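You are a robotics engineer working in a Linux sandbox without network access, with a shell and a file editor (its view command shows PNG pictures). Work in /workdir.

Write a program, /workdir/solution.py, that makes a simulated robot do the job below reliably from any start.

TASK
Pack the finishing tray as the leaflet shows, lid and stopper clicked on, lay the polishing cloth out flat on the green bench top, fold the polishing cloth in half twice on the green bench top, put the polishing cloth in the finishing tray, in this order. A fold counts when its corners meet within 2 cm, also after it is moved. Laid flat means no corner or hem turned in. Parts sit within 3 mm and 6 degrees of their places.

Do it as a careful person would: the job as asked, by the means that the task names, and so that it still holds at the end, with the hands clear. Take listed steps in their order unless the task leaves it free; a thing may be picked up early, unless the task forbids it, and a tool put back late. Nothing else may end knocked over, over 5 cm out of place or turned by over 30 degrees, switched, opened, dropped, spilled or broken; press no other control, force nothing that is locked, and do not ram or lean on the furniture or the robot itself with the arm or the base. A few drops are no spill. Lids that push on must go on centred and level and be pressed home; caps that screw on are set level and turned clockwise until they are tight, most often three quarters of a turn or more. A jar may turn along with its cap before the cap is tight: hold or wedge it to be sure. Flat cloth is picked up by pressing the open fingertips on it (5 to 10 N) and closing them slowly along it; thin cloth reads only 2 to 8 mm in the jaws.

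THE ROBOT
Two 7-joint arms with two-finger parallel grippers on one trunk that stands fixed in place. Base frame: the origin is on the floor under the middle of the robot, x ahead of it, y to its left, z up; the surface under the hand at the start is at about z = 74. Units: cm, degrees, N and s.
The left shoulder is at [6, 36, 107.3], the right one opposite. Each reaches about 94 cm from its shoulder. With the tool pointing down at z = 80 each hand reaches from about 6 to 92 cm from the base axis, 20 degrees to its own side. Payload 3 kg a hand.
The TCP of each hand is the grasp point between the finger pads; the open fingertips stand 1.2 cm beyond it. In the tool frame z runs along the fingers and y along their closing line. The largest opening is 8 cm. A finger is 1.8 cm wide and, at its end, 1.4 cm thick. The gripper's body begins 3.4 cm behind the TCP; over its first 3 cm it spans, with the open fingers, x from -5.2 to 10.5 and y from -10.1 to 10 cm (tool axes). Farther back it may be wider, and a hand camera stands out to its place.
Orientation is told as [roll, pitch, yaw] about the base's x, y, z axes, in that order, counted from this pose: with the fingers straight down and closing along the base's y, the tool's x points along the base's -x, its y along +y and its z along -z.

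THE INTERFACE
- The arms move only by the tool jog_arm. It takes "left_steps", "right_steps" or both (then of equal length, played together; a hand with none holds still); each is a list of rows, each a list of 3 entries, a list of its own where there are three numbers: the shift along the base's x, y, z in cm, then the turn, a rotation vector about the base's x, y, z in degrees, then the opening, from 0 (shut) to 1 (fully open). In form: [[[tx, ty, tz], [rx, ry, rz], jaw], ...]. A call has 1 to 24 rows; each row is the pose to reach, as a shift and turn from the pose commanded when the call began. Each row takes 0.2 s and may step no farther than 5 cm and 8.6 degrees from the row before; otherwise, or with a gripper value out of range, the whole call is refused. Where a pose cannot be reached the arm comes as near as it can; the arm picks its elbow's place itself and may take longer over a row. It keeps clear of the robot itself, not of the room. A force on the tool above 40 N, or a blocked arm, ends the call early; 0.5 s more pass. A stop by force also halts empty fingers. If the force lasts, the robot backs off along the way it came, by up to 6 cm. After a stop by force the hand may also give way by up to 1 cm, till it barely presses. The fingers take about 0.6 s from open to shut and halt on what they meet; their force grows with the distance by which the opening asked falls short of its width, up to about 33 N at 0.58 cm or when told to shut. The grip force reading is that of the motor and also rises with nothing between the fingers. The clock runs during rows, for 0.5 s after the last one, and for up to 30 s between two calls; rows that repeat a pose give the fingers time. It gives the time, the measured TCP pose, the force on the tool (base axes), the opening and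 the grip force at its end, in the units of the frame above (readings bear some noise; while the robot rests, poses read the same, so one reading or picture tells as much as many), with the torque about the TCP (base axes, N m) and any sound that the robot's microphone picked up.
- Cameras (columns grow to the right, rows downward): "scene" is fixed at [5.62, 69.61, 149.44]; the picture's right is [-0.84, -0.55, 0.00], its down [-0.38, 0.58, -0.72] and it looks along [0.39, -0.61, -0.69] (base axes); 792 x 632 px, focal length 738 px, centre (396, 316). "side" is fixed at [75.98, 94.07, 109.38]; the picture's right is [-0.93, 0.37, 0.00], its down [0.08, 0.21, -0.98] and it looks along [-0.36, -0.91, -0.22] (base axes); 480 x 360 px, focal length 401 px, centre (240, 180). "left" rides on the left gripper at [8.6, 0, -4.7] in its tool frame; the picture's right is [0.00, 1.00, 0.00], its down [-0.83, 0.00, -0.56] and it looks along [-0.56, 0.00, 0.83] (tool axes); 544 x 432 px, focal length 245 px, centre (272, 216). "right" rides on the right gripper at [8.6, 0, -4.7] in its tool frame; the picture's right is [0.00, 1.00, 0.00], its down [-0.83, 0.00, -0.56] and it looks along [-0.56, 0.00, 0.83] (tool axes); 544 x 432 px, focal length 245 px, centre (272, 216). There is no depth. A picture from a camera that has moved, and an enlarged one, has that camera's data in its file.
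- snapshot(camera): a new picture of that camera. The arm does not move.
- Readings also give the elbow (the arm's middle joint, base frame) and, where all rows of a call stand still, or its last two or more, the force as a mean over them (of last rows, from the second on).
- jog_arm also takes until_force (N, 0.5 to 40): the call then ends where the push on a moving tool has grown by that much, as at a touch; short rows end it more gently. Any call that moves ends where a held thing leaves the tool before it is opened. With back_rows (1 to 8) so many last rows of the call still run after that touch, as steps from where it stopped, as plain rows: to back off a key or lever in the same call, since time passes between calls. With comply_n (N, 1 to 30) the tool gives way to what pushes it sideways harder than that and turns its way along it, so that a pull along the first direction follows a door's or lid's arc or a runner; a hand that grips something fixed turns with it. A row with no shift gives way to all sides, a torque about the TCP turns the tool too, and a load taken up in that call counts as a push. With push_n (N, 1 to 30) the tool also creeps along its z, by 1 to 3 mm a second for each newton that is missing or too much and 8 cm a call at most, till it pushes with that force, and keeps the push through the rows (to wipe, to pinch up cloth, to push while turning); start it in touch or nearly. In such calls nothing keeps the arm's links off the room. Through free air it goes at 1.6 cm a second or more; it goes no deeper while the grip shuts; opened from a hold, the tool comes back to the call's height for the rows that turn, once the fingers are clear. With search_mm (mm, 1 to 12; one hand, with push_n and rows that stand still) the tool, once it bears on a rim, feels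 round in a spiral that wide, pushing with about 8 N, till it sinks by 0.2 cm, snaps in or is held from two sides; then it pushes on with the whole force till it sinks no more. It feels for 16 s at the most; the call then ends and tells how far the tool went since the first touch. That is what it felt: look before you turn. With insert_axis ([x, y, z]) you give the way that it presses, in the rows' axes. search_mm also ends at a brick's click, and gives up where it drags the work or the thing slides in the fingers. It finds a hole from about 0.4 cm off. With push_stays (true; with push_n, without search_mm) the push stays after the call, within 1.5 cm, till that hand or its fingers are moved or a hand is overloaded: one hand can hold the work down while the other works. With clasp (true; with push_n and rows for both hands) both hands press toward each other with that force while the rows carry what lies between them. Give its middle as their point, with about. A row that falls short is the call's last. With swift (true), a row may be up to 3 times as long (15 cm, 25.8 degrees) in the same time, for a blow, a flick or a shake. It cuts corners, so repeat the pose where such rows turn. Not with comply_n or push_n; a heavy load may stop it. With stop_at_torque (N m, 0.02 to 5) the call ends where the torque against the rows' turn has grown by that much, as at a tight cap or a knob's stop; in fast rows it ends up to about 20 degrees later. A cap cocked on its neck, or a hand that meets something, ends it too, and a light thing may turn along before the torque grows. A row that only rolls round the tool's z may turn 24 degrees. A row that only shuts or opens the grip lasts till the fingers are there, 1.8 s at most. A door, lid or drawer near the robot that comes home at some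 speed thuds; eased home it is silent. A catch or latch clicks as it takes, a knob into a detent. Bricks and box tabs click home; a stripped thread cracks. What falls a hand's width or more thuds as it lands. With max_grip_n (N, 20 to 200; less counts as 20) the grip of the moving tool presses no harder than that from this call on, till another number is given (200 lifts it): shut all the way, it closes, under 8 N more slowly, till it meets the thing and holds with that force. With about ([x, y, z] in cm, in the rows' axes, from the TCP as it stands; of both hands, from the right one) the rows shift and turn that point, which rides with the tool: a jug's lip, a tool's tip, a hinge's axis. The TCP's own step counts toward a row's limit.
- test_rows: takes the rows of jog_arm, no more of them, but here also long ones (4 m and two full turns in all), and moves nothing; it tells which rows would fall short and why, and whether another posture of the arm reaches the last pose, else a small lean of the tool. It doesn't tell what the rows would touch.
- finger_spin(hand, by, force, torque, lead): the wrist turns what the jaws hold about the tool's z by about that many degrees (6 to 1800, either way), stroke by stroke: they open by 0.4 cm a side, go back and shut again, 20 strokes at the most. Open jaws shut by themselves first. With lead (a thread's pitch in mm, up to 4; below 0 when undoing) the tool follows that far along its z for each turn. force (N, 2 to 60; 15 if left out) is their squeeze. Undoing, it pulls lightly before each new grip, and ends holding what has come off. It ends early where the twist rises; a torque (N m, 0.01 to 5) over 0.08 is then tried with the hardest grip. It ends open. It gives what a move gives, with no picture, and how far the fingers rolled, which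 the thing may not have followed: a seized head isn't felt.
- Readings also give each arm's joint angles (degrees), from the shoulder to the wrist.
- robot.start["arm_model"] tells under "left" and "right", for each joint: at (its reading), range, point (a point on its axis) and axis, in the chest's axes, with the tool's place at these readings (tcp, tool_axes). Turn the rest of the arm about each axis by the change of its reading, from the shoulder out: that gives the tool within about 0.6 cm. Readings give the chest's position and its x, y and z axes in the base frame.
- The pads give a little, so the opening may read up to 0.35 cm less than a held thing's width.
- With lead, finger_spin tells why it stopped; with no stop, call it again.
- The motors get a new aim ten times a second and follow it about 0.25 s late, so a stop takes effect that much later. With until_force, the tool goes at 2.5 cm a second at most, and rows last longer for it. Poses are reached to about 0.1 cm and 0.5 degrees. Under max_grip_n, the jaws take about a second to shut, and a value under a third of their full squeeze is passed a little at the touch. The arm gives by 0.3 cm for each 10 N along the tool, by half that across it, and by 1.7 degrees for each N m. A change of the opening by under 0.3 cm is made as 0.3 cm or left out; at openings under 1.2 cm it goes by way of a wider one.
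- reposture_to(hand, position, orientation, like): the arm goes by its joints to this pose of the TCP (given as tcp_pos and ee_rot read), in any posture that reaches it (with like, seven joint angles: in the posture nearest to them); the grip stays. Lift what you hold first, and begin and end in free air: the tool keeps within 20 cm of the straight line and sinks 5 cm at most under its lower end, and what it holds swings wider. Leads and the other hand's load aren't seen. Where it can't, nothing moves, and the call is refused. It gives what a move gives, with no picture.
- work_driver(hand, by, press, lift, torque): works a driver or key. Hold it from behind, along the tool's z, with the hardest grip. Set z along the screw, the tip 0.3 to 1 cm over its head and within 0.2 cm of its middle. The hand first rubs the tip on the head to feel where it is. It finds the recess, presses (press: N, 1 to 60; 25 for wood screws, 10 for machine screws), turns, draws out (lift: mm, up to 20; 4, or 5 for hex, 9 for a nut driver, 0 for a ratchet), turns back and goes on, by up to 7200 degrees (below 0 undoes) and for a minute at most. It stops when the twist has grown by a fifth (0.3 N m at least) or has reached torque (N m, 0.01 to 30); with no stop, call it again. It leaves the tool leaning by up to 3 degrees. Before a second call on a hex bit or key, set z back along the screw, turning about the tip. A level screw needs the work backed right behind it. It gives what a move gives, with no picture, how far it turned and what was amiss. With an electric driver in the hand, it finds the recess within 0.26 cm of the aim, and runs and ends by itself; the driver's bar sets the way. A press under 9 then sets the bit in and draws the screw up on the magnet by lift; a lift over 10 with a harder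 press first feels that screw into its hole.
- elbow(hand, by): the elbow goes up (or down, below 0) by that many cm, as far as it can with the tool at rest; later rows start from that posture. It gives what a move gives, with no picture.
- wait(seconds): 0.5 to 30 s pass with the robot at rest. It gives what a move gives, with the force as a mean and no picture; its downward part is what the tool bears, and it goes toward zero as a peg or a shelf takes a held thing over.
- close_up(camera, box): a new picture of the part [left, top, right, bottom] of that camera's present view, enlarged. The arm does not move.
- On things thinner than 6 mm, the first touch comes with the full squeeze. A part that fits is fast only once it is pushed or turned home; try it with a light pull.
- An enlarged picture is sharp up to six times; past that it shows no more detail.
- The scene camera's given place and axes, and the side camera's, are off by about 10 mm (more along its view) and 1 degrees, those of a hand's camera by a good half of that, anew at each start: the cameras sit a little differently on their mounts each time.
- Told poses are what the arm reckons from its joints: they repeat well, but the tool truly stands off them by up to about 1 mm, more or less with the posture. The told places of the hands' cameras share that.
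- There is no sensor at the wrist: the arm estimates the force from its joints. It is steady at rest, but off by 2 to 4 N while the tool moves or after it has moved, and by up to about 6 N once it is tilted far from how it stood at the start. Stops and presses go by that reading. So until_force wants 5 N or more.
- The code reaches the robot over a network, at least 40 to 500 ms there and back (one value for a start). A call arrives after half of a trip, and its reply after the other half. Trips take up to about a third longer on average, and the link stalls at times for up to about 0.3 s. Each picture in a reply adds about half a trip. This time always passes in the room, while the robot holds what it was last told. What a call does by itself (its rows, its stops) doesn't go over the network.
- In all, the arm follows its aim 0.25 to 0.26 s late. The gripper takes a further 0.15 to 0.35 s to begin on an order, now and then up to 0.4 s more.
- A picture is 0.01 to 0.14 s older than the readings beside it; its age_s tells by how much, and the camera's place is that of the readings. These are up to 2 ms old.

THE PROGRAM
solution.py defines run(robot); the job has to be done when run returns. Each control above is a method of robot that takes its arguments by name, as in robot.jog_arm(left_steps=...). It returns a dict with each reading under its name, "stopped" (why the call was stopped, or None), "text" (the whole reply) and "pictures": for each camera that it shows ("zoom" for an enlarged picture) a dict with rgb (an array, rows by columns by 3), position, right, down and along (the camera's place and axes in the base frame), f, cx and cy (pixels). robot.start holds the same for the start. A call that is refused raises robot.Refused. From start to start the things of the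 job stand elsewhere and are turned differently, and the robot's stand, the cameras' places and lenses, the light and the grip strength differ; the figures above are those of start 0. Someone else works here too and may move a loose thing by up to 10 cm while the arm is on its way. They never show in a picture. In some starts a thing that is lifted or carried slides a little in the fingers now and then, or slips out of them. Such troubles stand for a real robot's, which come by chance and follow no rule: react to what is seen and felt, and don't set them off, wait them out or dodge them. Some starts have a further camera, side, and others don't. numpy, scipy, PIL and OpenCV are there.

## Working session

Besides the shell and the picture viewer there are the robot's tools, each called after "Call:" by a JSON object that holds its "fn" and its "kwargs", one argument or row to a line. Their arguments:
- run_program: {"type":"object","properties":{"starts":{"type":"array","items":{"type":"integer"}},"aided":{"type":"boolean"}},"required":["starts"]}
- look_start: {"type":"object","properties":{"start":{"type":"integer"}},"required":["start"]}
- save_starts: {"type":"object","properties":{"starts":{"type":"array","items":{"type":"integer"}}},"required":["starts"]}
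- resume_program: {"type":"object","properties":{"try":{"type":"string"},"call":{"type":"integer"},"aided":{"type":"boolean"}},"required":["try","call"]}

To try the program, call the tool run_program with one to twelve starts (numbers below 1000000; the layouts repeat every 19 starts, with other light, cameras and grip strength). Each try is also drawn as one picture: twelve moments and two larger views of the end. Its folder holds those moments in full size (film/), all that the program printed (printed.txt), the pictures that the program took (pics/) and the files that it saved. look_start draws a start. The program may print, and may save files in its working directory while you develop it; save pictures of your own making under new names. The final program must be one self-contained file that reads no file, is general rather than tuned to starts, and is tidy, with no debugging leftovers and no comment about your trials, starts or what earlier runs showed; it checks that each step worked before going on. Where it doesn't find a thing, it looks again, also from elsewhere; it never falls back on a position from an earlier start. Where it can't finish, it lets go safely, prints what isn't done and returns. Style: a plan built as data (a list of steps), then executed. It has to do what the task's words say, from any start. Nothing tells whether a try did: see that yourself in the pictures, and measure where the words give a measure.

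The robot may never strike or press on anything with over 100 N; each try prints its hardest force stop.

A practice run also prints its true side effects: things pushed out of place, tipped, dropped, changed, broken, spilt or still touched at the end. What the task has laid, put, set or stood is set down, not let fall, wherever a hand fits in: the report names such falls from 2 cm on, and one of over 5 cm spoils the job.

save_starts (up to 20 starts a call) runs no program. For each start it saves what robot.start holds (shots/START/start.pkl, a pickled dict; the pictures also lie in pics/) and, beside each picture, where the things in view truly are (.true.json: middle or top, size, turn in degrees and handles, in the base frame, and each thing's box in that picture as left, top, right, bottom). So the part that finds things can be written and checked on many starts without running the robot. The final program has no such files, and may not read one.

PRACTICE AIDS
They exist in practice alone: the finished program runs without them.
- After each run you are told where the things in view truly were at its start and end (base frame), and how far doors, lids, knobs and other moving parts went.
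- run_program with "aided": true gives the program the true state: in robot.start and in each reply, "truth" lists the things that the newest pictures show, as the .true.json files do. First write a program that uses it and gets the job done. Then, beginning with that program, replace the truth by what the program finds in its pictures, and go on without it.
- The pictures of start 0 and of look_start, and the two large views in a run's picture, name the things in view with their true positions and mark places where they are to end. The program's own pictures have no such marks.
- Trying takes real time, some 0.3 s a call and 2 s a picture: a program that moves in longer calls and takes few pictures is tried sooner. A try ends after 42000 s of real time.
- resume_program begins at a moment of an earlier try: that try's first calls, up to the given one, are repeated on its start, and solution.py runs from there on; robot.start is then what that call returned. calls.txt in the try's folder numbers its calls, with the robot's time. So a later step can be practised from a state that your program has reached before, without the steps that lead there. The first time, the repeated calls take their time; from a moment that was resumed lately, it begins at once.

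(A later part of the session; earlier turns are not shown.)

```bash
cd /workdir && cat src/f_pack.py
```

```text
# ---------------------------------------------------------------- packing the tray

HOVER = 9.0
STAND_OFF = 4.0
ERECTING_PITCH = 40.0
CARRY_GAP = 1.4


@dataclass
class Grasp:
    """A way to take a part; it is ready if the part can go from it straight into the tray."""
    cost: float
    hand: str
    position: np.ndarray
    axes: np.ndarray
    width: float
    ready: bool


def hover_pose(top, axes):
    """A pose from which the camera sees this point well, clear of the fingers and what they hold."""
    return at(top[:2] - STAND_OFF * unit(axes[:2, 0]), max(top[2] + HOVER, 85.5)), axes


def top_of(part, place):
    return at(place.point(z=part.height / 2), body_points(part, place)[:, 2].max())


def grips(hand, part, place):
    """(yaw, pitch, position, width, ready) for each way in which the fingers fit the part as it is."""
    around = bearing(place.foot - SHOULDER[hand]) + np.arange(-170, 171, 10)
    if place.tilt == 0:
        width, height = part.grip
        return [(yaw, pitch, place.foot + UP * (height + np.sin(np.radians(abs(pitch)))), width, pitch == 0)
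                for pitch in (0, 15, -15, 30, -30) for yaw in (around if part.round else (place.yaw, place.yaw + 180))]
    width, head = part.head[0], place.point(z=part.head[1])
    if place.tilt == 180:
        return [(yaw, -25, head + UP * 1.0, width, False) for yaw in around]
    if part is TIN:
        return [(place.yaw + 180, -10, head + UP * 0.5, width, False)] + [
            (place.yaw + side, pitch, head + UP * 1.0, part.height, False) for side in (90, -90) for pitch in (15, -15)]
    erecting = (place.yaw, ERECTING_PITCH, head - 0.55 * tool(place.yaw, ERECTING_PITCH)[:, 2], width, part is STOPPER)
    body = (head, width) if part is STOPPER else (place.point(z=3.4), part.grip[0])
    return [erecting] + [(place.yaw + flip, pitch, body[0] + UP * 0.3, body[1], False)
                         for flip in (0, 180) for pitch in (0, 15)]


def grasps(hand, part, place, obstacles):
    """The hand's possible grasps of the part, best first."""
    top, found = top_of(part, place), []
    obstacles = obstacles[np.linalg.norm(obstacles[:, :2] - top[:2], axis=1) < 30]
    for yaw, pitch, position, width, ready in grips(hand, part, place):
        axes = tool(yaw, pitch)
        hover, ready = hover_pose(top, axes), ready and hand == "right"
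        if not (reachable(hand, position, axes) and reachable(hand, *hover)):
            continue
        gap = min(clearance(obstacles, position, axes, width + 2.0), clearance(obstacles, *hover, FULL_OPEN))
        if gap > 0.2:
            lean = -1.5 if pitch == ERECTING_PITCH else abs(pitch) / 10
            swivel = abs(wrap(yaw - 0.7 * bearing(place.foot - SHOULDER[hand]))) / 60
            found.append(Grasp(swivel + lean + 3 * max(0, 2.0 - gap) + 3 * (not ready), hand, position, axes, width, ready))
    return sorted(found, key=lambda grasp: grasp.cost)


class Packer:
    """Moves the kit's parts from the bench into the tray."""

    def __init__(self, site):
        self.site, self.rig = site, site.rig
        self.packed, self.tried, self.clicked = [], set(), set()
        self.part = self.grasp = self.offset = self.attitude = self.imprint = None

    def find(self, part, misses):
        """Look over the whole bench again, and from elsewhere if need be; a spot missed twice is ruled out."""
        site = self.site
        ruled_out = [(part, a) for k, a in enumerate(misses) if any(np.linalg.norm(a - b) < 2.0 for b in misses[:k])]
        for apart, z in ((27.0, 112.0), (17.0, 104.0), (38.0, 106.0)):
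            site.map_things(site.overview(apart, z), [p for p in PARTS if p not in self.packed], ruled_out)
            if part in site.places:
                return
        raise Trouble(f"the {part.name} is not in sight")

    def options(self, part):
        place, obstacles = self.site.places[part], self.site.obstacles(part)
        found = sorted((g for h in HANDS for g in grasps(h, part, place, obstacles)), key=lambda grasp: grasp.cost)
        if not found:
            raise Trouble(f"no hand fits round the {part.name}")
        return found

    def measure(self, hand, part, guess):
        """The part's exact place from the hand's present pose, or None if it is not near the guess."""
        middle = guess.point(z=part.height / 2)
        view = self.rig.close_look(hand, middle, max(part.radius, part.height / 2) + 4.5)
        return recognise(view, part, self.site.ground(middle))

    def fetch(self, part):
        """Get the part into the right hand, by way of a better spot on the bench where that is needed."""
        rig, site, misses = self.rig, self.site, []
        for _ in range(12):
            if part not in site.places:
                self.find(part, misses)
            aim = self.options(part)[0]
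            site.park(OTHER[aim.hand])
            site.travel(aim.hand, *hover_pose(top_of(part, site.places[part]), aim.axes), jaw=1.0)
            guess = site.places.pop(part)
            place = self.measure(aim.hand, part, guess)
            log("measured", part.name, place, truth(rig, part.name))
            if place is None:
                misses.append(guess.foot[:2])
                continue
            site.places[part] = place
            options = self.options(part)
            near = [g for g in options if g.hand == aim.hand and g.cost < options[0].cost + 1.5
                    and angle_between(g.axes, rig.axes(g.hand)) < 25]
            if not near:
                continue
            if not self.take(part, site.places.pop(part), near[0]):
                continue
            if self.grasp.ready:
                return
            self.relay(place)
        raise Trouble(f"the {part.name} could not be picked up")

    def take(self, part, place, grasp):
        """Close the fingers on the part; False if it has been moved meanwhile or was missed."""
        rig, hand = self.rig, grasp.hand
        opening = min(1.0, (grasp.width + 2.0) / FULL_OPEN)
        above = at(grasp.position, top_of(part, place)[2] + tip_height(grasp.axes) + 1.5)
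        rig.follow({hand: [(at(above, rig.pos(hand)[2]), grasp.axes, opening), (above, None, None)]}, step=3.0)
        view = rig.close_look(hand, place.point(z=part.height / 2), max(part.radius, part.height / 2) + 3.0)
        again = refine(view, part.outlines, place, 0.7)
        if (again.score > 0.13 and np.linalg.norm(again.foot - place.foot) < 0.45
                and not rig.move(hand, grasp.position, grasp.axes, step=0.5, until_force=9.0)["stopped"]):
            rig.follow({hand: [(None, None, (grasp.width + 0.3) / FULL_OPEN), (None, None, 0.0)]})
            axes = rig.axes(hand)
            yaw = yaw_of(hand, axes)
            quarters = round(wrap(place.yaw - yaw) / 90) if place.tilt % 180 else 0
            self.part, self.grasp = part, grasp
            self.offset = (place.foot - rig.pos(hand)) @ axes * [1, 0, 1]
            self.attitude = axes.T @ Place(place.foot, yaw + 90 * quarters, place.tilt).axes
            if self.holding():
                view = rig.look(hand)
                inside = silhouette(view, part.hull, place)
                self.imprint = inside, edge_grain(view)[inside]
                in_hand(self, "taken")
                return True
            rig.move(hand, jaw=opening)
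        self.part = None
        rig.move(hand, above + UP * HOVER)
        return False

    def holding(self):
        return abs(self.rig.width(self.grasp.hand) - self.grasp.width + 0.1) < 0.45

    def has_slid(self):
        """Whether the load's edges no longer lie where the hand's camera saw them when it was gripped."""
        inside, before = self.imprint
        now = edge_grain(self.rig.look(self.grasp.hand))[inside]
        match = np.vdot(before, now).real / (np.linalg.norm(before) * np.linalg.norm(now))
        log("match", self.part.name, round(match, 2))
        in_hand(self, "held")
        return match < 0.4

    def tool_pose(self, place):
        """The tool pose that puts the held part in this place."""
        axes = place.axes @ self.attitude.T
        return place.foot - axes @ self.offset, axes

    def route(self, position, axes, aside):
        """Poses that carry the load there on a bent line, each as low as the things beneath it allow."""
        rig, hand = self.rig, self.grasp.hand
        start, clutter, obstacles = rig.pos(hand), self.site.clutter(), self.site.obstacles()
        way, load = position[:2] - start[:2], self.offset + self.part.hull @ self.attitude.T
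        poses, heights = [], []
        for share in np.linspace(0, 1, int(np.linalg.norm(way) / 2.5) + 6):
            xy = start[:2] + share * way + aside * np.sin(np.pi * share) * across(unit(way))
            now = between(hand, rig.axes(hand), axes, share)
            hang = max(-(load @ now[2]).min(), tip_height(now), -hand_points(np.zeros(3), now)[:, 2].min())
            beneath = np.linalg.norm(clutter[:, :2] - xy, axis=1) < np.linalg.norm(load @ now[:2].T, axis=1).max() + 1.5
            z = clutter[beneath, 2].max(initial=BENCH_Z) + CARRY_GAP + hang
            near = obstacles[np.linalg.norm(obstacles[:, :2] - xy, axis=1) < 30]
            while z < 112 and clearance(near, at(xy, z), now, self.grasp.width) < 1.2:
                z += 0.8
            poses.append((xy, now))
            heights.append(z)
        heights = np.array(heights)
        heights[-1] = max(heights[-1], position[2])
        steps = np.abs(np.subtract.outer(*[np.arange(len(heights))] * 2))
        heights = (heights - 3.5 * np.maximum(steps - 1, 0)).max(1)
        return [(at(xy, z), now, None) for (xy, now), z in zip(poses, heights)]

    def carry(self, position, axes):
        """Carry the held part there by the way that keeps it lowest over the bench."""
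        rig, hand = self.rig, self.grasp.hand

        def cost(aside, path):
            points = np.array([pose[0] for pose in path])
            overhang = np.maximum(self.site.bench[0][0] + 7 - points[:, 0], 0)
            awkward = [not reachable(hand, *pose[:2]) for pose in path]
            return points[:, 2].mean() + abs(aside) / 12 + 2 * overhang.mean() + 10 * np.mean(awkward)

        routes = [(aside, self.route(position, axes, aside)) for aside in (0, 6, -6, 12, -12)]
        path = min(routes, key=lambda route: cost(*route))[1]
        rig.follow({hand: path + [(position, axes, None)]}, step=3.0)
        if self.holding() and np.linalg.norm(rig.pos(hand) - position) > 1.5:
            self.site.recover(hand, position, axes)
        if not self.holding():
            raise Trouble(f"the {self.part.name} left the fingers")

    def touch_down(self, hand, position, axes):
        """Lower the hand gently to the first touch, at most a little past this pose; how far above it that was."""
        self.rig.move(hand, position - UP * 1.3, axes, step=0.3, until_force=6.0)
        return self.rig.pos(hand)[2] - position[2]

    def let_go(self):
        rig, hand = self.rig, self.grasp.hand
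        rig.move(hand, jaw=(self.grasp.width + 1.4) / FULL_OPEN)
        rig.move(hand, rig.pos(hand) + UP * HOVER, step=2.0)
        self.part = None

    def relay(self, was):
        """Set the held part down on a free spot, in an attitude nearer to the one that the right hand needs."""
        site, part, hand = self.site, self.part, self.grasp.hand
        erecting = was.tilt == 90 and part is not STOPPER and self.grasp.width == part.head[0]
        tilt = -100 if was.tilt == 180 else was.tilt if not erecting else 35 if part is TIN else 0
        points = site.obstacles()
        wish = np.array([np.clip(site.leaflet[:, 0].min() - 17, 40.0, 48.0), max(site.tray.foot[1] + 30, -4.0)])
        spots = np.array([wish + (dx, dy) for dx in np.arange(-10, 11, 2.0) for dy in np.arange(-10, 25, 2.0)])
        spots = spots[site.open_bench(spots, 6.0)]
        room = np.array([np.linalg.norm(points[:, :2] - xy, axis=1).min() for xy in spots])
        for xy in spots[np.argsort(np.linalg.norm(spots - wish, axis=1) + 6 * np.maximum(0, 12.5 - room))][:40]:
            for yaw in (-20, 20, -60, -100, 60, -160, 160, 100):
                place = resting(part, at(xy, BENCH_Z), yaw, tilt)
                position, axes = self.tool_pose(place)
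                rise = max(0.0, BENCH_Z + 0.2 - hand_points(position, axes)[:, 2].min())
                after = resting(part, at(xy, BENCH_Z), yaw + 180 * (tilt < 0), 90 if tilt < 0 else 0 if erecting else tilt)
                if (rise < 1.5 and reachable(hand, position, axes)
                        and clearance(points, position, axes, self.grasp.width + 1.4) > 1.0
                        and any(g.ready or after.tilt for g in grasps("right", part, after, points)[:1])):
                    self.carry(position + UP * (rise + CARRY_GAP), axes)
                    self.touch_down(hand, position + UP * (rise + 1.3 * (rise > 0)), axes)
                    self.let_go()
                    site.places[part] = after
                    return
        raise Trouble(f"there is no room to set the {part.name} down")

    def home(self, part):
        """Where the leaflet shows the part."""
        if part in CAP_SEATS:
            base, rise = CAP_SEATS[part]
            return Place(self.site.places[base].foot + UP * rise, self.site.tray.yaw)
        tray = self.site.tray
        return Place(tray.point(POCKETS[part], POCKET_FLOOR), tray.yaw + (0.0 if part.round else 90.0))

    def measure_tray(self):
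        """Measure the tray from the right hand, and carry the packed parts' places along with it."""
        site = self.site
        view = self.rig.look("right")
        tray = refine(view, TRAY_OUTLINES[1:], site.tray, 0.8, 1.0)
        log("tray", tray)
        if tray.score < 0.15:
            return False
        site.tray = tray
        for part in self.packed:
            site.places[part] = self.home(part)
        return True

    def inspect(self, part):
        """Look down on the part's place with the empty right hand; the enlarged picture of it."""
        site = self.site
        for _ in range(2):
            top = self.home(part).point(z=part.height)
            site.travel("right", *hover_pose(top, tool(site.tray.yaw)), jaw=1.0, height=max(top[2] + HOVER, 91.0))
            if self.measure_tray():
                return self.rig.close_look("right", self.home(part).point(z=part.height / 2), part.radius + 4.0)
            site.map_fixtures(site.overview())
            site.park("left")
        raise Trouble("the tray cannot be measured")

    def sighted(self, part, view):
        """Whether the picture shows the part in its place; its exact place is then noted."""
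        home = self.home(part)
        seen = refine(view, part.outlines, home, 0.6)
        share = painted_share(view, part, seen)
        log("sighted", part.name, np.round(seen.foot - home.foot, 2), round(seen.score, 2), round(share, 2), truth(self.rig, part.name))
        if seen.score < 0.24 or share < 0.6 or np.linalg.norm(seen.foot - home.foot) > 0.45:
            return False
        self.site.places[part] = seen
        return True

    def insert(self, part, home):
        """Lower the held part into its pocket, or on to its base, and let go of it."""
        rig = self.rig
        base, rise = CAP_SEATS.get(part, (None, POCKET_FLOOR))
        depth = (base.height if base else TRAY_HEIGHT) - rise
        position, axes = self.tool_pose(home)
        self.carry(position + UP * (depth + CARRY_GAP), axes)
        if self.has_slid():
            self.offset = self.offset - 1.2 * UP @ axes
            raise Trouble(f"the {part.name} slid in the fingers")
        for _ in range(3):
            rig.move("right", position + UP * (depth + 0.5), axes, step=1.0)
            if np.linalg.norm((rig.pos("right") - position)[:2]) < 0.06:
                break
        if self.touch_down("right", position, axes) > depth / 2:
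            self.push(12.0, search_mm=5, insert_axis=[0, 0, -1])
        log(part.name, "short", round(rig.pos("right")[2] - position[2], 2), rig.heard)
        if not -1.0 < rig.pos("right")[2] - position[2] < depth / 2:
            rig.move("right", rig.pos("right") + UP * 2.5)
            raise Trouble(f"the {part.name} does not go into its place")
        self.let_go()

    def push(self, force, **search):
        still = [[[0, 0, 0], [0, 0, 0], self.rig.jaw["right"]]] * 8
        self.rig.call("jog_arm", right_steps=still, push_n=force, **search)

    def press_home(self, part, home):
        """Press on the middle of the cap with the shut fingertips until it clicks."""
        rig, axes = self.rig, tool(home.yaw)
        position = home.point(z=part.height + TIP)
        rig.follow({"right": [(position + UP * 5, axes, 0.0)] + [(position + UP * 1.2, axes, 0.0)] * 2}, step=2.0)
        if abs(self.touch_down("right", position, axes)) < 0.9:
            for force in (18.0, 30.0):
                if "snap" not in rig.heard:
                    self.push(force)
        log(part.name, "pressed", round(rig.pos("right")[2] - position[2], 2), rig.heard)
        rig.move("right", position + UP * 4)

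    def pack(self, part):
        """Put the part where the leaflet shows it, and click it on if it is a cap."""
        rig, site = self.rig, self.site
        view = self.inspect(part)
        if part in CAP_SEATS:
            base = CAP_SEATS[part][0]
            site.places[base] = refine(view, base.outlines, site.places[base], 0.4)
        home, rig.heard = self.home(part), ""
        if part not in self.tried or not self.sighted(part, view):
            self.tried.add(part)
            self.fetch(part)
            rig.heard = ""
            self.insert(part, home)
        if part in CAP_SEATS and "snap" not in rig.heard:
            self.press_home(part, home)
        if "snap" in rig.heard:
            self.clicked.add(part)
        if not self.sighted(part, self.inspect(part)):
            raise Trouble(f"the {part.name} does not sit in its place")
        if part in CAP_SEATS and part not in self.clicked:
            raise Trouble(f"the {part.name} has not clicked on")
        self.packed.append(part)

    def put_aside(self):
        """After a failed step, set down what the hand may still hold."""
        if self.part is not None and self.holding():
            self.relay(Place(np.zeros(3)))
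        self.part = None
```

```bash
cd /workdir && cat src/g_sheet.py
```

```text
# ---------------------------------------------------------------- the cloth's shape

CLOTH_SIDE = 33.3
SPACING = 0.25
LOW = 0.65


def smoothed(image, sigma):
    return cv2.GaussianBlur(image, (0, 0), sigma)


def cloth_pixels(view):
    """Masks of the cloth, with its deep folds and sheen, and of all that is cloth or bench."""
    masks, brush = colours(view), np.ones((7, 7), np.uint8)
    cloth = masks["yellow"] | (cv2.morphologyEx(masks["yellow"].astype(np.uint8), cv2.MORPH_CLOSE, brush) > 0) & ~masks["green"]
    either = cv2.morphologyEx((cloth | masks["green"]).astype(np.uint8), cv2.MORPH_CLOSE, brush)
    return cloth.astype(np.float32), (cv2.erode(either, brush) * clear_of_fingers(view)).astype(np.float32)


def relief(views, usable, grid):
    """The height over the bench at which the views agree best on the mottle, for each cell."""
    greys = [np.log(view.rgb[..., :2].astype(np.float32).mean(-1) + 8) for view in views]
    heights, scores = np.arange(-0.5, 4.0, 0.1), []
    for height in heights:
        points, details = grid.points(BENCH_Z + height), []
        for view, grey, mask in zip(views, greys, usable):
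            layers = view.sample(np.dstack([grey * mask, mask]), points)
            fine, coarse = smoothed(layers, 1.0), smoothed(layers, 4.0)
            detail = (fine[..., 0] / (fine[..., 1] + 1e-4) - coarse[..., 0] / (coarse[..., 1] + 1e-4)) * layers[..., 1]
            details.append(detail / np.sqrt(smoothed(detail ** 2, 5.0) + 1e-5))
        scores.append(smoothed(sum(details) ** 2 - sum(detail ** 2 for detail in details), 5.0))
    return heights[np.argmax(scores, 0)]


def extent(points):
    """The shorter and the longer side of the smallest rectangle round these points."""
    return np.sort(cv2.minAreaRect(np.asarray(points, np.float32))[1])


@dataclass(eq=False)
class Anchor:
    """A point of the edge to lift the cloth by, and how much it looks like a corner and like a hem (0 to 1)."""
    point: np.ndarray
    inward: np.ndarray
    angle: float
    corner: float
    hem: float


class Outline:
    """The cloth's edge on the bench, anticlockwise from above, and its height, from several views."""

    def __init__(self, views, site):
        grid = Grid(site.bench[0] - 3, site.bench[1], 0.125)
        points = grid.points(BENCH_Z + 0.1)
        cloth, usable = zip(*map(cloth_pixels, views))
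        seen = np.array([view.sample(clear_of_fingers(view).astype(np.float32), points) > 0.99 for view in views])
        hits = np.array([view.sample(mask, points) > 0.5 for view, mask in zip(views, cloth)]) & seen
        common = ndimage.binary_opening((hits == seen).all(0) & seen.any(0), np.ones((3, 3)))
        labels, _ = ndimage.label(common)
        sizes = np.bincount(labels[site.open_bench(points) & common], minlength=1)
        if sizes.max() * grid.cell ** 2 < 60:
            raise Trouble("the cloth is not in sight")
        mask = ndimage.binary_fill_holes(labels == sizes.argmax())
        self.area = mask.sum() * grid.cell ** 2
        self.openness = self.area / CLOTH_SIDE ** 2
        self.centre = grid.world(np.argwhere(mask).mean(0))
        loop = max(cv2.findContours(mask.astype(np.uint8), cv2.RETR_EXTERNAL, cv2.CHAIN_APPROX_NONE)[0], key=len)
        loop = ndimage.gaussian_filter1d(grid.world(loop[:, 0, ::-1]), 1.5, 0, mode="wrap")
        loop = loop if cv2.contourArea(loop.astype(np.float32), True) > 0 else loop[::-1]
        loop = np.vstack([loop, loop[:1]])
        run = np.r_[0, np.cumsum(np.linalg.norm(np.diff(loop, axis=0), axis=1))]
        self.edge = np.column_stack([np.interp(np.arange(0, run[-1], SPACING), run, loop[:, k]) for k in (0, 1)])

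        self.grid = Grid(self.edge.min(0) - 5, self.edge.max(0) + 5, 0.15)
        cells = self.grid.points(BENCH_Z)
        depth = (ndimage.distance_transform_edt(mask) - ndimage.distance_transform_edt(~mask)) * grid.cell
        self.depths = ndimage.map_coordinates(depth, np.moveaxis(grid.cells(cells), -1, 0), order=1, mode="nearest")
        self.heights = relief(views, usable, self.grid)
        self.heights -= np.median(self.heights[(self.depths < -2.5) & site.open_bench(cells, 2.0)])
        inward = across(self.ahead(0.5) - self.ahead(-0.5))
        self.raised = np.maximum(self.height(self.edge + 0.2 * inward), self.height(self.edge + 1.2 * inward) - 0.2)
        self.raised[~site.open_bench(self.edge, -0.3)] = 2 * LOW

    def read(self, layer, xy):
        return ndimage.map_coordinates(layer, np.moveaxis(self.grid.cells(xy), -1, 0), order=1, mode="nearest")

    def height(self, xy):
        return self.read(self.heights, xy)

    def depth(self, xy):
        """How far inside the edge these points lie."""
        return self.read(self.depths, xy)

    def ahead(self, cm):
        return np.roll(self.edge, -int(round(cm / SPACING)), 0)

    def angles(self, near=0.75, far=3.5):
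        """The inner angle at each point of the edge, in degrees."""
        onward, back = self.ahead(far) - self.ahead(near), self.ahead(-far) - self.ahead(-near)
        return (bearing(back.T) - bearing(onward.T)) % 360

    def tips(self, widest):
        """Indices of the edge's convex points."""
        sharp = self.angles(0.0, 2.0)
        return np.flatnonzero((sharp == ndimage.minimum_filter1d(sharp, 21, mode="wrap")) & (sharp < widest))

    def corners(self):
        """Points that look like the cloth's own corners, as {index: likeness from 0 to 1}."""
        angles = self.angles()
        raised = ndimage.uniform_filter1d(self.raised, 25, mode="wrap")
        return {i: np.exp(-0.5 * ((angles[i] - 88) / 17) ** 2) / (1 + (raised[i] / LOW) ** 4) for i in self.tips(125.0)}

    def hems(self):
        """The first and last index of each straight stretch of the edge that lies flat, longest first."""
        count = len(self.edge)
        loop, lifted = np.vstack([self.edge] * 2), np.tile(self.raised > LOW, 2)
        runs = []
        for first in np.flatnonzero(~lifted[:count]):
            points = loop[first:first + int(1.1 * CLOTH_SIDE / SPACING)] - loop[first]
            chords = points / (np.linalg.norm(points, axis=1, keepdims=True) + 1e-9)
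            steps = np.arange(len(points))
            bow = np.abs(np.tril(across(chords) @ points.T)).max(1)
            share = np.cumsum(lifted[first + steps]) / (steps + 1)
            fits = (bow < 0.45 + 0.03 * steps * SPACING) & (share < 0.25) & ~lifted[first + steps]
            runs.append((first, first + steps[fits].max()))
        hems, taken = [], np.zeros(count, bool)
        for first, last in sorted(runs, key=lambda run: -np.linalg.norm(loop[run[1]] - loop[run[0]])):
            covered = np.arange(first, last) % count
            if len(covered) * SPACING > 6 and taken[covered].mean() < 0.3:
                taken[covered] = True
                hems.append((first, last % count))
        return hems

    def anchors(self):
        """The corners, the ends of the hems and the other tips of the edge."""
        corners, angles, found = self.corners(), self.angles(), []
        flat = ndimage.uniform_filter1d((self.raised < LOW).astype(float), 17, mode="wrap")
        inward = across(self.ahead(3.0) - self.ahead(-3.0))
        likely = sorted((i for i in corners if corners[i] > 0.3), key=corners.get, reverse=True)
        for i in [*likely, *np.ravel(self.hems()), *self.tips(150.0)]:
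            if all(np.linalg.norm(self.edge[i] - other.point) > 2.5 for other in found):
                found.append(Anchor(self.edge[i], unit(inward[i]), angles[i], corners.get(i, 0.0), min(2 * flat[i], 1.0)))
        return found

    def promise(self, first, second):
        """The share of the cloth that should lie open after it has been lifted by these two anchors."""
        span, both = np.linalg.norm(second.point - first.point), first.corner * second.corner
        gaps = np.linalg.norm(np.linspace(first.point, second.point, 20)[:, None] - self.edge, axis=-1)
        along_hem = np.mean((gaps.min(1) < 1.8) & (self.raised[gaps.argmin(1)] < LOW))
        along_edge = np.mean(gaps.min(1) < 1.8)
        by_chord = 0.22 + 0.006 * min(span, 36.0) + 0.05 * (first.hem + second.hem)
        if span > CLOTH_SIDE + 2:
            return by_chord - 0.02 * max(span - 38.0, 0.0)
        by_hem = 0.33 + 0.016 * span
        by_corners = 0.6 + 0.2 * along_edge * (span > CLOTH_SIDE - 5)
        gain = max(min(1.25 * along_hem, 1.0) ** 2 * (by_hem - by_chord), both * (by_corners - by_chord))
        return by_chord + gain + 0.04 * (first.corner + second.corner)

    def quad(self):
        """The four points of the edge that enclose the most: near right, far right, far left, near left."""
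        picks = [int(np.argmax(self.edge @ heading(a))) for a in (225, 315, 45, 135)]
        for k in list(range(4)) * 3:
            before, after = self.edge[picks[k - 1]], self.edge[picks[(k + 1) % 4]]
            picks[k] = int(np.argmax(self.edge @ across(before - after)))
        first = int(np.argmax((self.edge[picks] - self.centre) @ heading(225)))
        return self.edge[np.roll(picks, -first)]

    def rim(self, start, way):
        """Where the edge crosses the ray from this point inside."""
        offsets = self.edge - start
        return self.edge[np.argmin(np.abs(offsets @ across(way)) + 100 * (offsets @ way < 0))]

    def slack(self):
        """How far the worst of the four corners is from that of the taut square."""
        quad = self.quad()
        quad -= quad.mean(0)
        ideal = np.array([[-1, -1], [1, -1], [1, 1], [-1, 1]]) * CLOTH_SIDE / 2
        spin = np.degrees(np.arctan2(np.sum(across(ideal) * quad), np.sum(ideal * quad)))
        return np.linalg.norm(quad - ideal @ turn(UP, spin)[:2, :2].T, axis=1).max()

    def is_open(self):
        """Whether all four corners lie out, though there may be slack between them."""
        angles = self.angles()
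        sharp = self.edge[[i for i in self.tips(125.0) if abs(angles[i] - 88) < 20]]
        return self.openness > 0.85 and all(np.linalg.norm(sharp - corner, axis=1).min(initial=9) < 1.0 for corner in self.quad())

    def is_flat(self):
        return self.openness > 0.965 and self.slack() < 0.9
```

```bash
cd /workdir && cat src/h_cloth.py
```

```text
# ---------------------------------------------------------------- handling the cloth

PINCH_OPENING = 4.2
PINCH_FORCE = 6.0
LEAST_FORCE = 3.2
HANG_Z = 117.0
ROUNDS = 14


@dataclass
class Pinch:
    """A pose for the open fingertips on the cloth, and how far inside the hem that is."""
    cost: float
    position: np.ndarray
    axes: np.ndarray
    opening: float = PINCH_OPENING
    inside: float = 0.0
    drift: np.ndarray = 0.0


@dataclass
class Lift:
    """Pinches for both hands on one hem; once that is swung square, the hands lay it away (1) or toward (-1) the robot."""
    cost: float
    pinches: dict
    spin: float
    way: int
    whole: bool


def fingertips_at(xy, axes):
    """The TCP's position when the fingertips rest on the cloth at this point."""
    return at(xy - TIP * axes[:2, 2], BENCH_Z + 0.1 + tip_height(axes))


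def finger_drop(axes, opening):
    """How far the TCP stands above the lower of the opened fingers."""
    return tip_height(axes) + (opening / 2 + 1.4) * abs(axes[2, 1])


class ClothHands:
    """Looking at the cloth, pinching it up and laying it down."""

    def __init__(self, site):
        self.site, self.rig = site, site.rig
        self.where = self.outline = None
        self.tare, self.missed = {}, []

    @property
    def front(self):
        return self.site.bench[0][0]

    @property
    def back(self):
        return self.site.leaflet[:, 0].min()

    @property
    def middle(self):
        return np.array([(self.front + self.back) / 2, max(0.0, self.site.tray.foot[1] + 38)])

    def look(self):
        """Measure the cloth from four pictures."""
        site = self.site
        if self.where is None:
            self.where = site.heap[:, :2].mean(0) if len(site.heap) else self.middle
            site.heap = np.zeros((0, 3))
        x, y = min(self.where[0], 56.0), float(np.clip(self.where[1], -8, 14))
        views = [view for back, z, pitch in ((0, 119, 21), (18, 117, -2)) for view in site.views_from(
            {h: eye_pose([max(x - back, 22), y + 18 * SIDE[h], z], 0, pitch) for h in HANDS})]
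        self.outline = Outline(views, site)
        self.where = self.outline.centre
        note(self.rig, views, self.outline)
        return self.outline

    def poses_at(self, hand, xy, yaws, opening):
        """The ways in which the hand can set its fingertips down here with one of these yaws."""
        obstacles, found = self.site.obstacles(), []
        obstacles = obstacles[np.linalg.norm(obstacles[:, :2] - xy, axis=1) < 35]
        for yaw in yaws:
            for pitch in (0, 15, -15, 30):
                axes = tool(yaw, pitch)
                position = fingertips_at(xy, axes)
                cramped = max(0.0, 34.0 - stretch(hand, position, axes))
                if (cramped < 7.0 and reachable(hand, position, axes)
                        and (not len(obstacles) or clearance(obstacles, position, axes, opening) > 0.8)):
                    cost = abs(pitch) / 30 + abs(twist(hand, position, axes) + 10) / 150 + cramped / 3
                    found.append(Pinch(cost, position, axes, opening))
        return found

    def pinches(self, hand, target, inward, margin=0.1):
        """Pinches near this point of the edge that have both fingertips that far inside the cloth, best first."""
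        outline, found = self.outline, []
        offsets = Grid((-8, -8), (8, 8), 0.2).points(0)[..., :2].reshape(-1, 2)
        offsets = offsets[outline.depth(target + offsets @ [inward, across(inward)]) > 0.8 + margin]
        centres = target + offsets @ [inward, across(inward)]
        opening = PINCH_OPENING + 0.8 * any(np.linalg.norm(target - xy) < 7 for xy in self.missed)
        spans = np.array([[x, side * y] for side in (1, -1) for x in (-0.9, 0.9) for y in (0.8, opening / 2, opening / 2 + 1.5)])
        shunned = sum(2.0 * (np.linalg.norm(centres - xy, axis=1) < 1.5) for xy in self.missed)
        for yaw in bearing(inward) + np.arange(-67.5, 91, 22.5):
            prints = centres[:, None] + spans @ [heading(yaw), heading(yaw + 90)]
            cost = (np.abs(offsets) @ [0.6, 0.35] + 1.2 * np.maximum(outline.height(prints).max(1) - LOW, 0)
                    + shunned + 100 * (outline.depth(prints).min(1) < margin))
            if cost.min(initial=100) < 100:
                best = int(np.argmin(cost))
                found += [Pinch(pose.cost + cost[best], pose.position, pose.axes, opening, offsets[best, 0])
                          for pose in self.poses_at(hand, centres[best], (yaw, yaw + 180), opening)]
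        return sorted(found, key=lambda pinch: pinch.cost)

    def lean(self, hand, position, axes, line=LEFTWARD):
        """The least angle by which the tool must lean about this line for the arm's reach and the leaflet's sake."""
        backdrop = self.site.backdrop()
        return next((a for a in (0, 8, -8, 16, -16, 24, -24, 32, -32, 40, -40)
                     if stretch(hand, position, turn(line, a) @ axes) > NEAREST + 1.0
                     and clearance(backdrop, position, turn(line, a) @ axes, PINCH_OPENING) > 0.8), 45)

    def lay_end(self, way):
        """The x at which the held hem comes down."""
        return max(self.back - 4.5, self.front + 33.5) if way > 0 else max(self.back - 35.5, self.front + 2.5)

    def lifts(self, first, second, top_only):
        """The best way to lift the cloth by two anchors for each way of sharing them between the hands.

        Fingertips that keep off the edge take the top layer only, which opens a doubled cloth.
        """
        outline, span = self.outline, np.linalg.norm(second.point - first.point)
        if (outline.centre - first.point) @ across(second.point - first.point) < 0:
            first, second = second, first
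        inward, promise = across(unit(second.point - first.point)), outline.promise(first, second)
        for way, ends in ((-1, (first, second)), (1, (second, first))):
            spin = wrap(90 - bearing(ends[0].point - ends[1].point))
            if abs(spin) > 115:
                continue
            options = {h: [] for h in HANDS}
            for h, end in zip(HANDS, ends):
                landing = np.array([self.lay_end(way), self.middle[1] + SIDE[h] * (span / 2 - 3), BENCH_Z + 2])
                for pinch in self.pinches(h, end.point, inward, 1.5 if top_only and end.angle > 65 else 0.1):
                    yaw = yaw_of(h, pinch.axes) + spin
                    if -185 < SIDE[h] * yaw < 50 and len(options[h]) < 24:
                        pinch.cost += abs(self.lean(h, landing, tool(yaw))) / 16 + (promise > 0.8) * abs(wrap(yaw, 180)) / 20
                        options[h].append(pinch)
            for a, b in sorted(product(*options.values()), key=lambda pair: pair[0].cost + pair[1].cost):
                if clearance(hand_points(a.position, a.axes), b.position, b.axes, b.opening) > 1.8:
                    yield Lift(a.cost + b.cost + abs(spin) / 90 - 40 * promise, {"left": a, "right": b}, spin, way, promise > 0.8)
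                    break

    def best_lift(self, top_only):
        outline, best = self.outline, None
        pairs = [pair for pair in combinations(outline.anchors(), 2) if np.linalg.norm(pair[0].point - pair[1].point) > 12.5]
        for pair in sorted(pairs, key=lambda pair: -outline.promise(*pair))[:12]:
            if best is not None and 4 - 40 * outline.promise(*pair) > best.cost:
                break
            best = min(filter(None, [best, *self.lifts(*pair, top_only)]), key=lambda lift: lift.cost, default=None)
        return best

    def touch(self, pinches):
        """Set the fingertips down on the cloth; whether they got to their places."""
        rig, legs = self.rig, {}
        mark(rig, pinches)
        for h, pinch in pinches.items():
            wide, jaw = at(pinch.position[:2] + [-3, 6 * SIDE[h] * (len(pinches) - 1)], 101.0), pinch.opening / FULL_OPEN
            legs[h] = [((rig.pos(h) + wide) / 2, between(h, rig.axes(h), pinch.axes, 0.5), jaw), (wide, pinch.axes, jaw),
                       (at(pinch.position, 85.0), pinch.axes, jaw)]
        rig.follow(legs)
        rig.raise_elbows()
        rig.follow({h: [(pinch.position + UP * 1.5, pinch.axes, None)] for h, pinch in pinches.items()}, step=1.5)
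        if any(np.linalg.norm((rig.pos(h) - pinch.position)[:2]) > 1.0 for h, pinch in pinches.items()):
            return False
        self.tare = {h: float(np.clip(rig.force(h)[2], -1.5, 1.5)) for h in pinches}
        for h, pinch in pinches.items():
            rig.move(h, pinch.position + UP * 0.05, pinch.axes, step=0.3, until_force=6.0)
        return True

    def press(self, strokes, force=PINCH_FORCE):
        """Keep the fingertips pressed down through {hand: [(shift, opening), ...]}; a tightly folded arm presses less."""
        rig = self.rig
        gentle = min(np.interp(stretch(h, rig.pos(h), rig.axes(h)), (28, 42), (LEAST_FORCE, 10.0)) + self.tare[h] for h in strokes)
        force = max(min(force, gentle), LEAST_FORCE + max(self.tare[h] for h in strokes))
        return rig.follow({h: [(rig.pos(h) + shift, None, width / FULL_OPEN) for shift, width in stroke]
                           for h, stroke in strokes.items()}, push_n=force)

    def pinch(self, pinches, force=PINCH_FORCE):
        """Press the open fingertips on the cloth and close them along it; whether every hand holds it."""
        rig, shares = self.rig, np.r_[[1.0] * 4, np.linspace(1, 0, 15), 0, 0]
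        if self.touch(pinches):
            for _ in range(3):
                strokes = {h: [((1 - before) * rig.width(h) * pinch.drift + 0.02 * (k % 2) * rig.axes(h)[:, 0], share * rig.width(h))
                               for k, (before, share) in enumerate(zip(np.r_[1, shares], shares))]
                           for h, pinch in pinches.items() if rig.width(h) > 0.9}
                if not strokes or not self.press(strokes, force)["stopped"]:
                    break
                force = LEAST_FORCE
            log("pinch", *["%s stretch %.0f tare %.1f z %.2f w %.2f" % (h, stretch(h, rig.pos(h), rig.axes(h)), self.tare[h], rig.pos(h)[2] - pinches[h].position[2], rig.width(h)) for h in pinches])
            rig.follow({h: [(rig.pos(h) + UP * 2.5, None, 0.0)] for h in pinches}, step=1.5)
        missed = [pinch.position[:2] for h, pinch in pinches.items() if not self.holds(h)]
        self.missed = missed and self.missed + missed
        return not missed

    def holds(self, hand):
        return 0.08 < self.rig.width(hand) < 1.8

    def release(self, hands=HANDS, opening=PINCH_OPENING):
        """Open the hands just over the bench, and lift them."""
        rig, jaw = self.rig, opening / FULL_OPEN
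        low = {h: at(rig.pos(h), max(rig.pos(h)[2], BENCH_Z + 0.6 + finger_drop(rig.axes(h), opening))) for h in hands}
        rig.follow({h: [(low[h], None, jaw / 2), (None, None, jaw), (None, None, jaw), (None, None, jaw),
                        (low[h] + UP * 8, None, None)] for h in hands}, step=2.0)

    def trail(self):
        """Lift the cloth by a corner or tip and draw it far along the bench, so that its lowest corner trails."""
        rig, site, outline = self.rig, self.site, self.outline
        for anchor in sorted(outline.anchors(), key=lambda anchor: anchor.angle - 100 * (anchor.corner + anchor.hem)):
            options = self.pinches("left", anchor.point, anchor.inward)
            if options:
                break
        else:
            raise Trouble("no edge of the cloth is within reach")
        site.park("right")
        if not self.pinch({"left": options[0]}):
            return self.release(["left"])
        x = float(np.clip(self.back - 18, 39, 52))
        end = np.array([x, min(site.bench[1][1] - 6, 40.0), BENCH_Z + 2.5])
        start, axes = np.array([x, max(site.tray.foot[1] + 20, end[1] - 58), 119.0]), tool(-90, -35)
        while stretch("left", start, axes) > FARTHEST - 2:
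            start[1] += 1.0
        here = rig.pos("left")
        rig.follow({"left": [(at((here + [x, here[1], 0]) / 2, 100), None, None),
                             (np.array([x, min(here[1], 15), 121]), between("left", rig.axes("left"), tool(-90), 0.5), None),
                             (start, axes, None), (start + [0, 12, -7], None, None),
                             (end + [0, -8, 2], tool(-90), None), (end, None, None)]}, step=3.5)
        self.release(["left"])
        self.where = end[:2] - [0, 22]

    def hang(self, lift):
        """Lift the hem, swing it square and pull it taut; the distance between the hands."""
        rig = self.rig
        held = {h: rig.pos(h) for h in HANDS}
        centre, gap = (held["left"] + held["right"]) / 2, np.linalg.norm(held["left"] - held["right"])
        top = at(self.middle, HANG_Z)
        rig.follow({h: [(at((centre + top) / 2 + turn(UP, lift.spin / 2) @ (held[h] - centre), 100),
                         turn(UP, lift.spin / 2) @ rig.axes(h), None),
                        (top + [0, SIDE[h] * gap / 2, 0], turn(UP, lift.spin) @ rig.axes(h), None)] for h in HANDS}, step=2.5)
        rig.raise_elbows()
        for _ in range(3):
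            taut = rig.follow({h: [(rig.pos(h) + [0, np.clip(21 - gap / 2, 0.5, 5.5) * SIDE[h], 0], None, None)] for h in HANDS},
                              step=0.25, until_force=5.0)["stopped"]
            gap = np.linalg.norm(rig.pos("left") - rig.pos("right"))
            if taut or gap > 41 or not all(map(self.holds, HANDS)):
                break
        rel(rig, "hang gap %.1f" % gap, picture=True)
        return gap - 0.9

    def lay(self, lift, gap):
        """Lower the hanging cloth while drawing it along, so that it comes down from its lower hem on."""
        rig, way, end = self.rig, lift.way, self.lay_end(lift.way)
        length = CLOTH_SIDE - 0.5 - np.mean([pinch.inside for pinch in lift.pinches.values()])
        start = max(self.front - 4, 16.0) if way > 0 else self.back - 1
        profile = [(start - way, HANG_Z - BENCH_Z - TIP), (start, length + 1), (start + 3 * way, length - 3),
                   (start + 10 * way, length - 9), (start + 20 * way, length - 17.5), (end - 7 * way, 6.5), (end - 2 * way, 2.5)]
        paths = {h: [] for h in HANDS}
        for h in HANDS:
            upright = tool(yaw_of(h, rig.axes(h))) if gap > 22 else rig.axes(h)
            for x, height in profile + [(end, 0.7)]:
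                position = np.array([x, self.middle[1] + SIDE[h] * gap / 2, BENCH_Z + TIP + height])
                axes = turn(LEFTWARD, self.lean(h, position, upright)) @ upright
                paths[h].append((position + UP * (finger_drop(axes, 0.3) - TIP), axes, None))
        rig.follow({h: paths[h][:1] for h in HANDS}, step=2.5)
        rig.call("wait", seconds=1.0)
        rig.follow({h: paths[h][1:-1] for h in HANDS}, step=2.5)
        self.where = self.middle
        if not (lift.whole and all(abs(rig.axes(h)[1, 1]) > 0.9 and self.holds(h) for h in HANDS)):
            rig.follow({h: paths[h][-1:] for h in HANDS}, step=1.0)
            return self.release()
        rig.follow({h: [(paths[h][-1][0] - [way, 2 * SIDE[h], 0], paths[h][-1][1], None), paths[h][-1]] for h in HANDS}, step=0.7)
        self.tare = {h: float(np.clip(rig.force(h)[2], -1.5, 1.5)) for h in HANDS}
        rig.follow({h: [(rig.pos(h) - UP * 0.55, None, None)] for h in HANDS}, step=0.3)
        shares = np.r_[0, 0, np.linspace(0, 1, 9), 1]
        self.press({h: [(LEFTWARD * SIDE[h] * 0.4 * width, width) for width in shares * (lift.pinches[h].opening + 0.4)]
                    for h in HANDS}, LEAST_FORCE)
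        rig.follow({h: [(rig.pos(h) + UP * 8, None, PINCH_OPENING / FULL_OPEN)] for h in HANDS}, step=1.5)

    def smooth(self):
        """Press a fingertip on each corner of the slackest hem and draw them out; whether that could be done."""
        rig, quad = self.rig, self.outline.quad()
        sides = np.linalg.norm(np.roll(quad, -1, 0) - quad, axis=1)
        first = 1 if sides[1] < sides[3] + 0.5 else 3
        corners, fixed = quad[[first, (first + 1) % 4]], quad[[first - 1, (first + 2) % 4]]
        along = unit(fixed[1] - fixed[0])
        inward = across(along)
        goals = fixed.mean(0) - inward * (CLOTH_SIDE + 0.4) + np.outer([-1, 1], along) * (CLOTH_SIDE / 2 + 0.4)
        pinches, shifts = {}, {}
        for h, k in zip(HANDS, np.argsort(-corners[:, 1])):
            spot = corners[k] + 1.3 * inward + 1.5 * (1 - 2 * k) * along
            options = self.poses_at(h, spot, (bearing(inward), bearing(-inward)), 0.0)
            if not options:
                return False
            pinches[h], shifts[h] = min(options, key=lambda pinch: pinch.cost), goals[k] - corners[k]
        if not self.touch(pinches, 0.0):
            return False
        shares = np.r_[[0.0] * 4, np.linspace(0, 1, 12)]
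        self.press({h: [(share * at(shifts[h], 0), 0.0) for share in shares] for h in HANDS}, LEAST_FORCE)
        rig.follow({h: [(rig.pos(h) + UP * 6, None, None)] for h in HANDS}, step=1.5)
        return True

    def spread(self):
        """Work the cloth open, each time lifting it by the two points that promise most, until it lies flat."""
        widest, stalled, smoothings = 0.0, 0, 0
        for _ in range(ROUNDS):
            outline = self.look()
            if outline.is_flat():
                return
            if outline.is_open() and smoothings < 2 and self.smooth():
                tag("smooth")
                smoothings += 1
                continue
            stalled = 0 if outline.openness > min(widest + 0.04, 0.75) else stalled + 1
            widest, smoothings = max(widest, outline.openness), 0
            lift = self.best_lift(stalled % 2 == 1 and not self.missed) if stalled < 4 else None
            if lift is None:
                tag("trail")
                widest = 0.0
                self.trail()
            elif self.pinch(lift.pinches):
                tag(("away" if lift.way > 0 else "toward") + "W" * lift.whole + " %.0f" % lift.cost)
                self.lay(lift, self.hang(lift))
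            else:
                tag("miss")
                self.release()
        if not self.look().is_flat():
            raise Trouble("the cloth does not lie flat")
```

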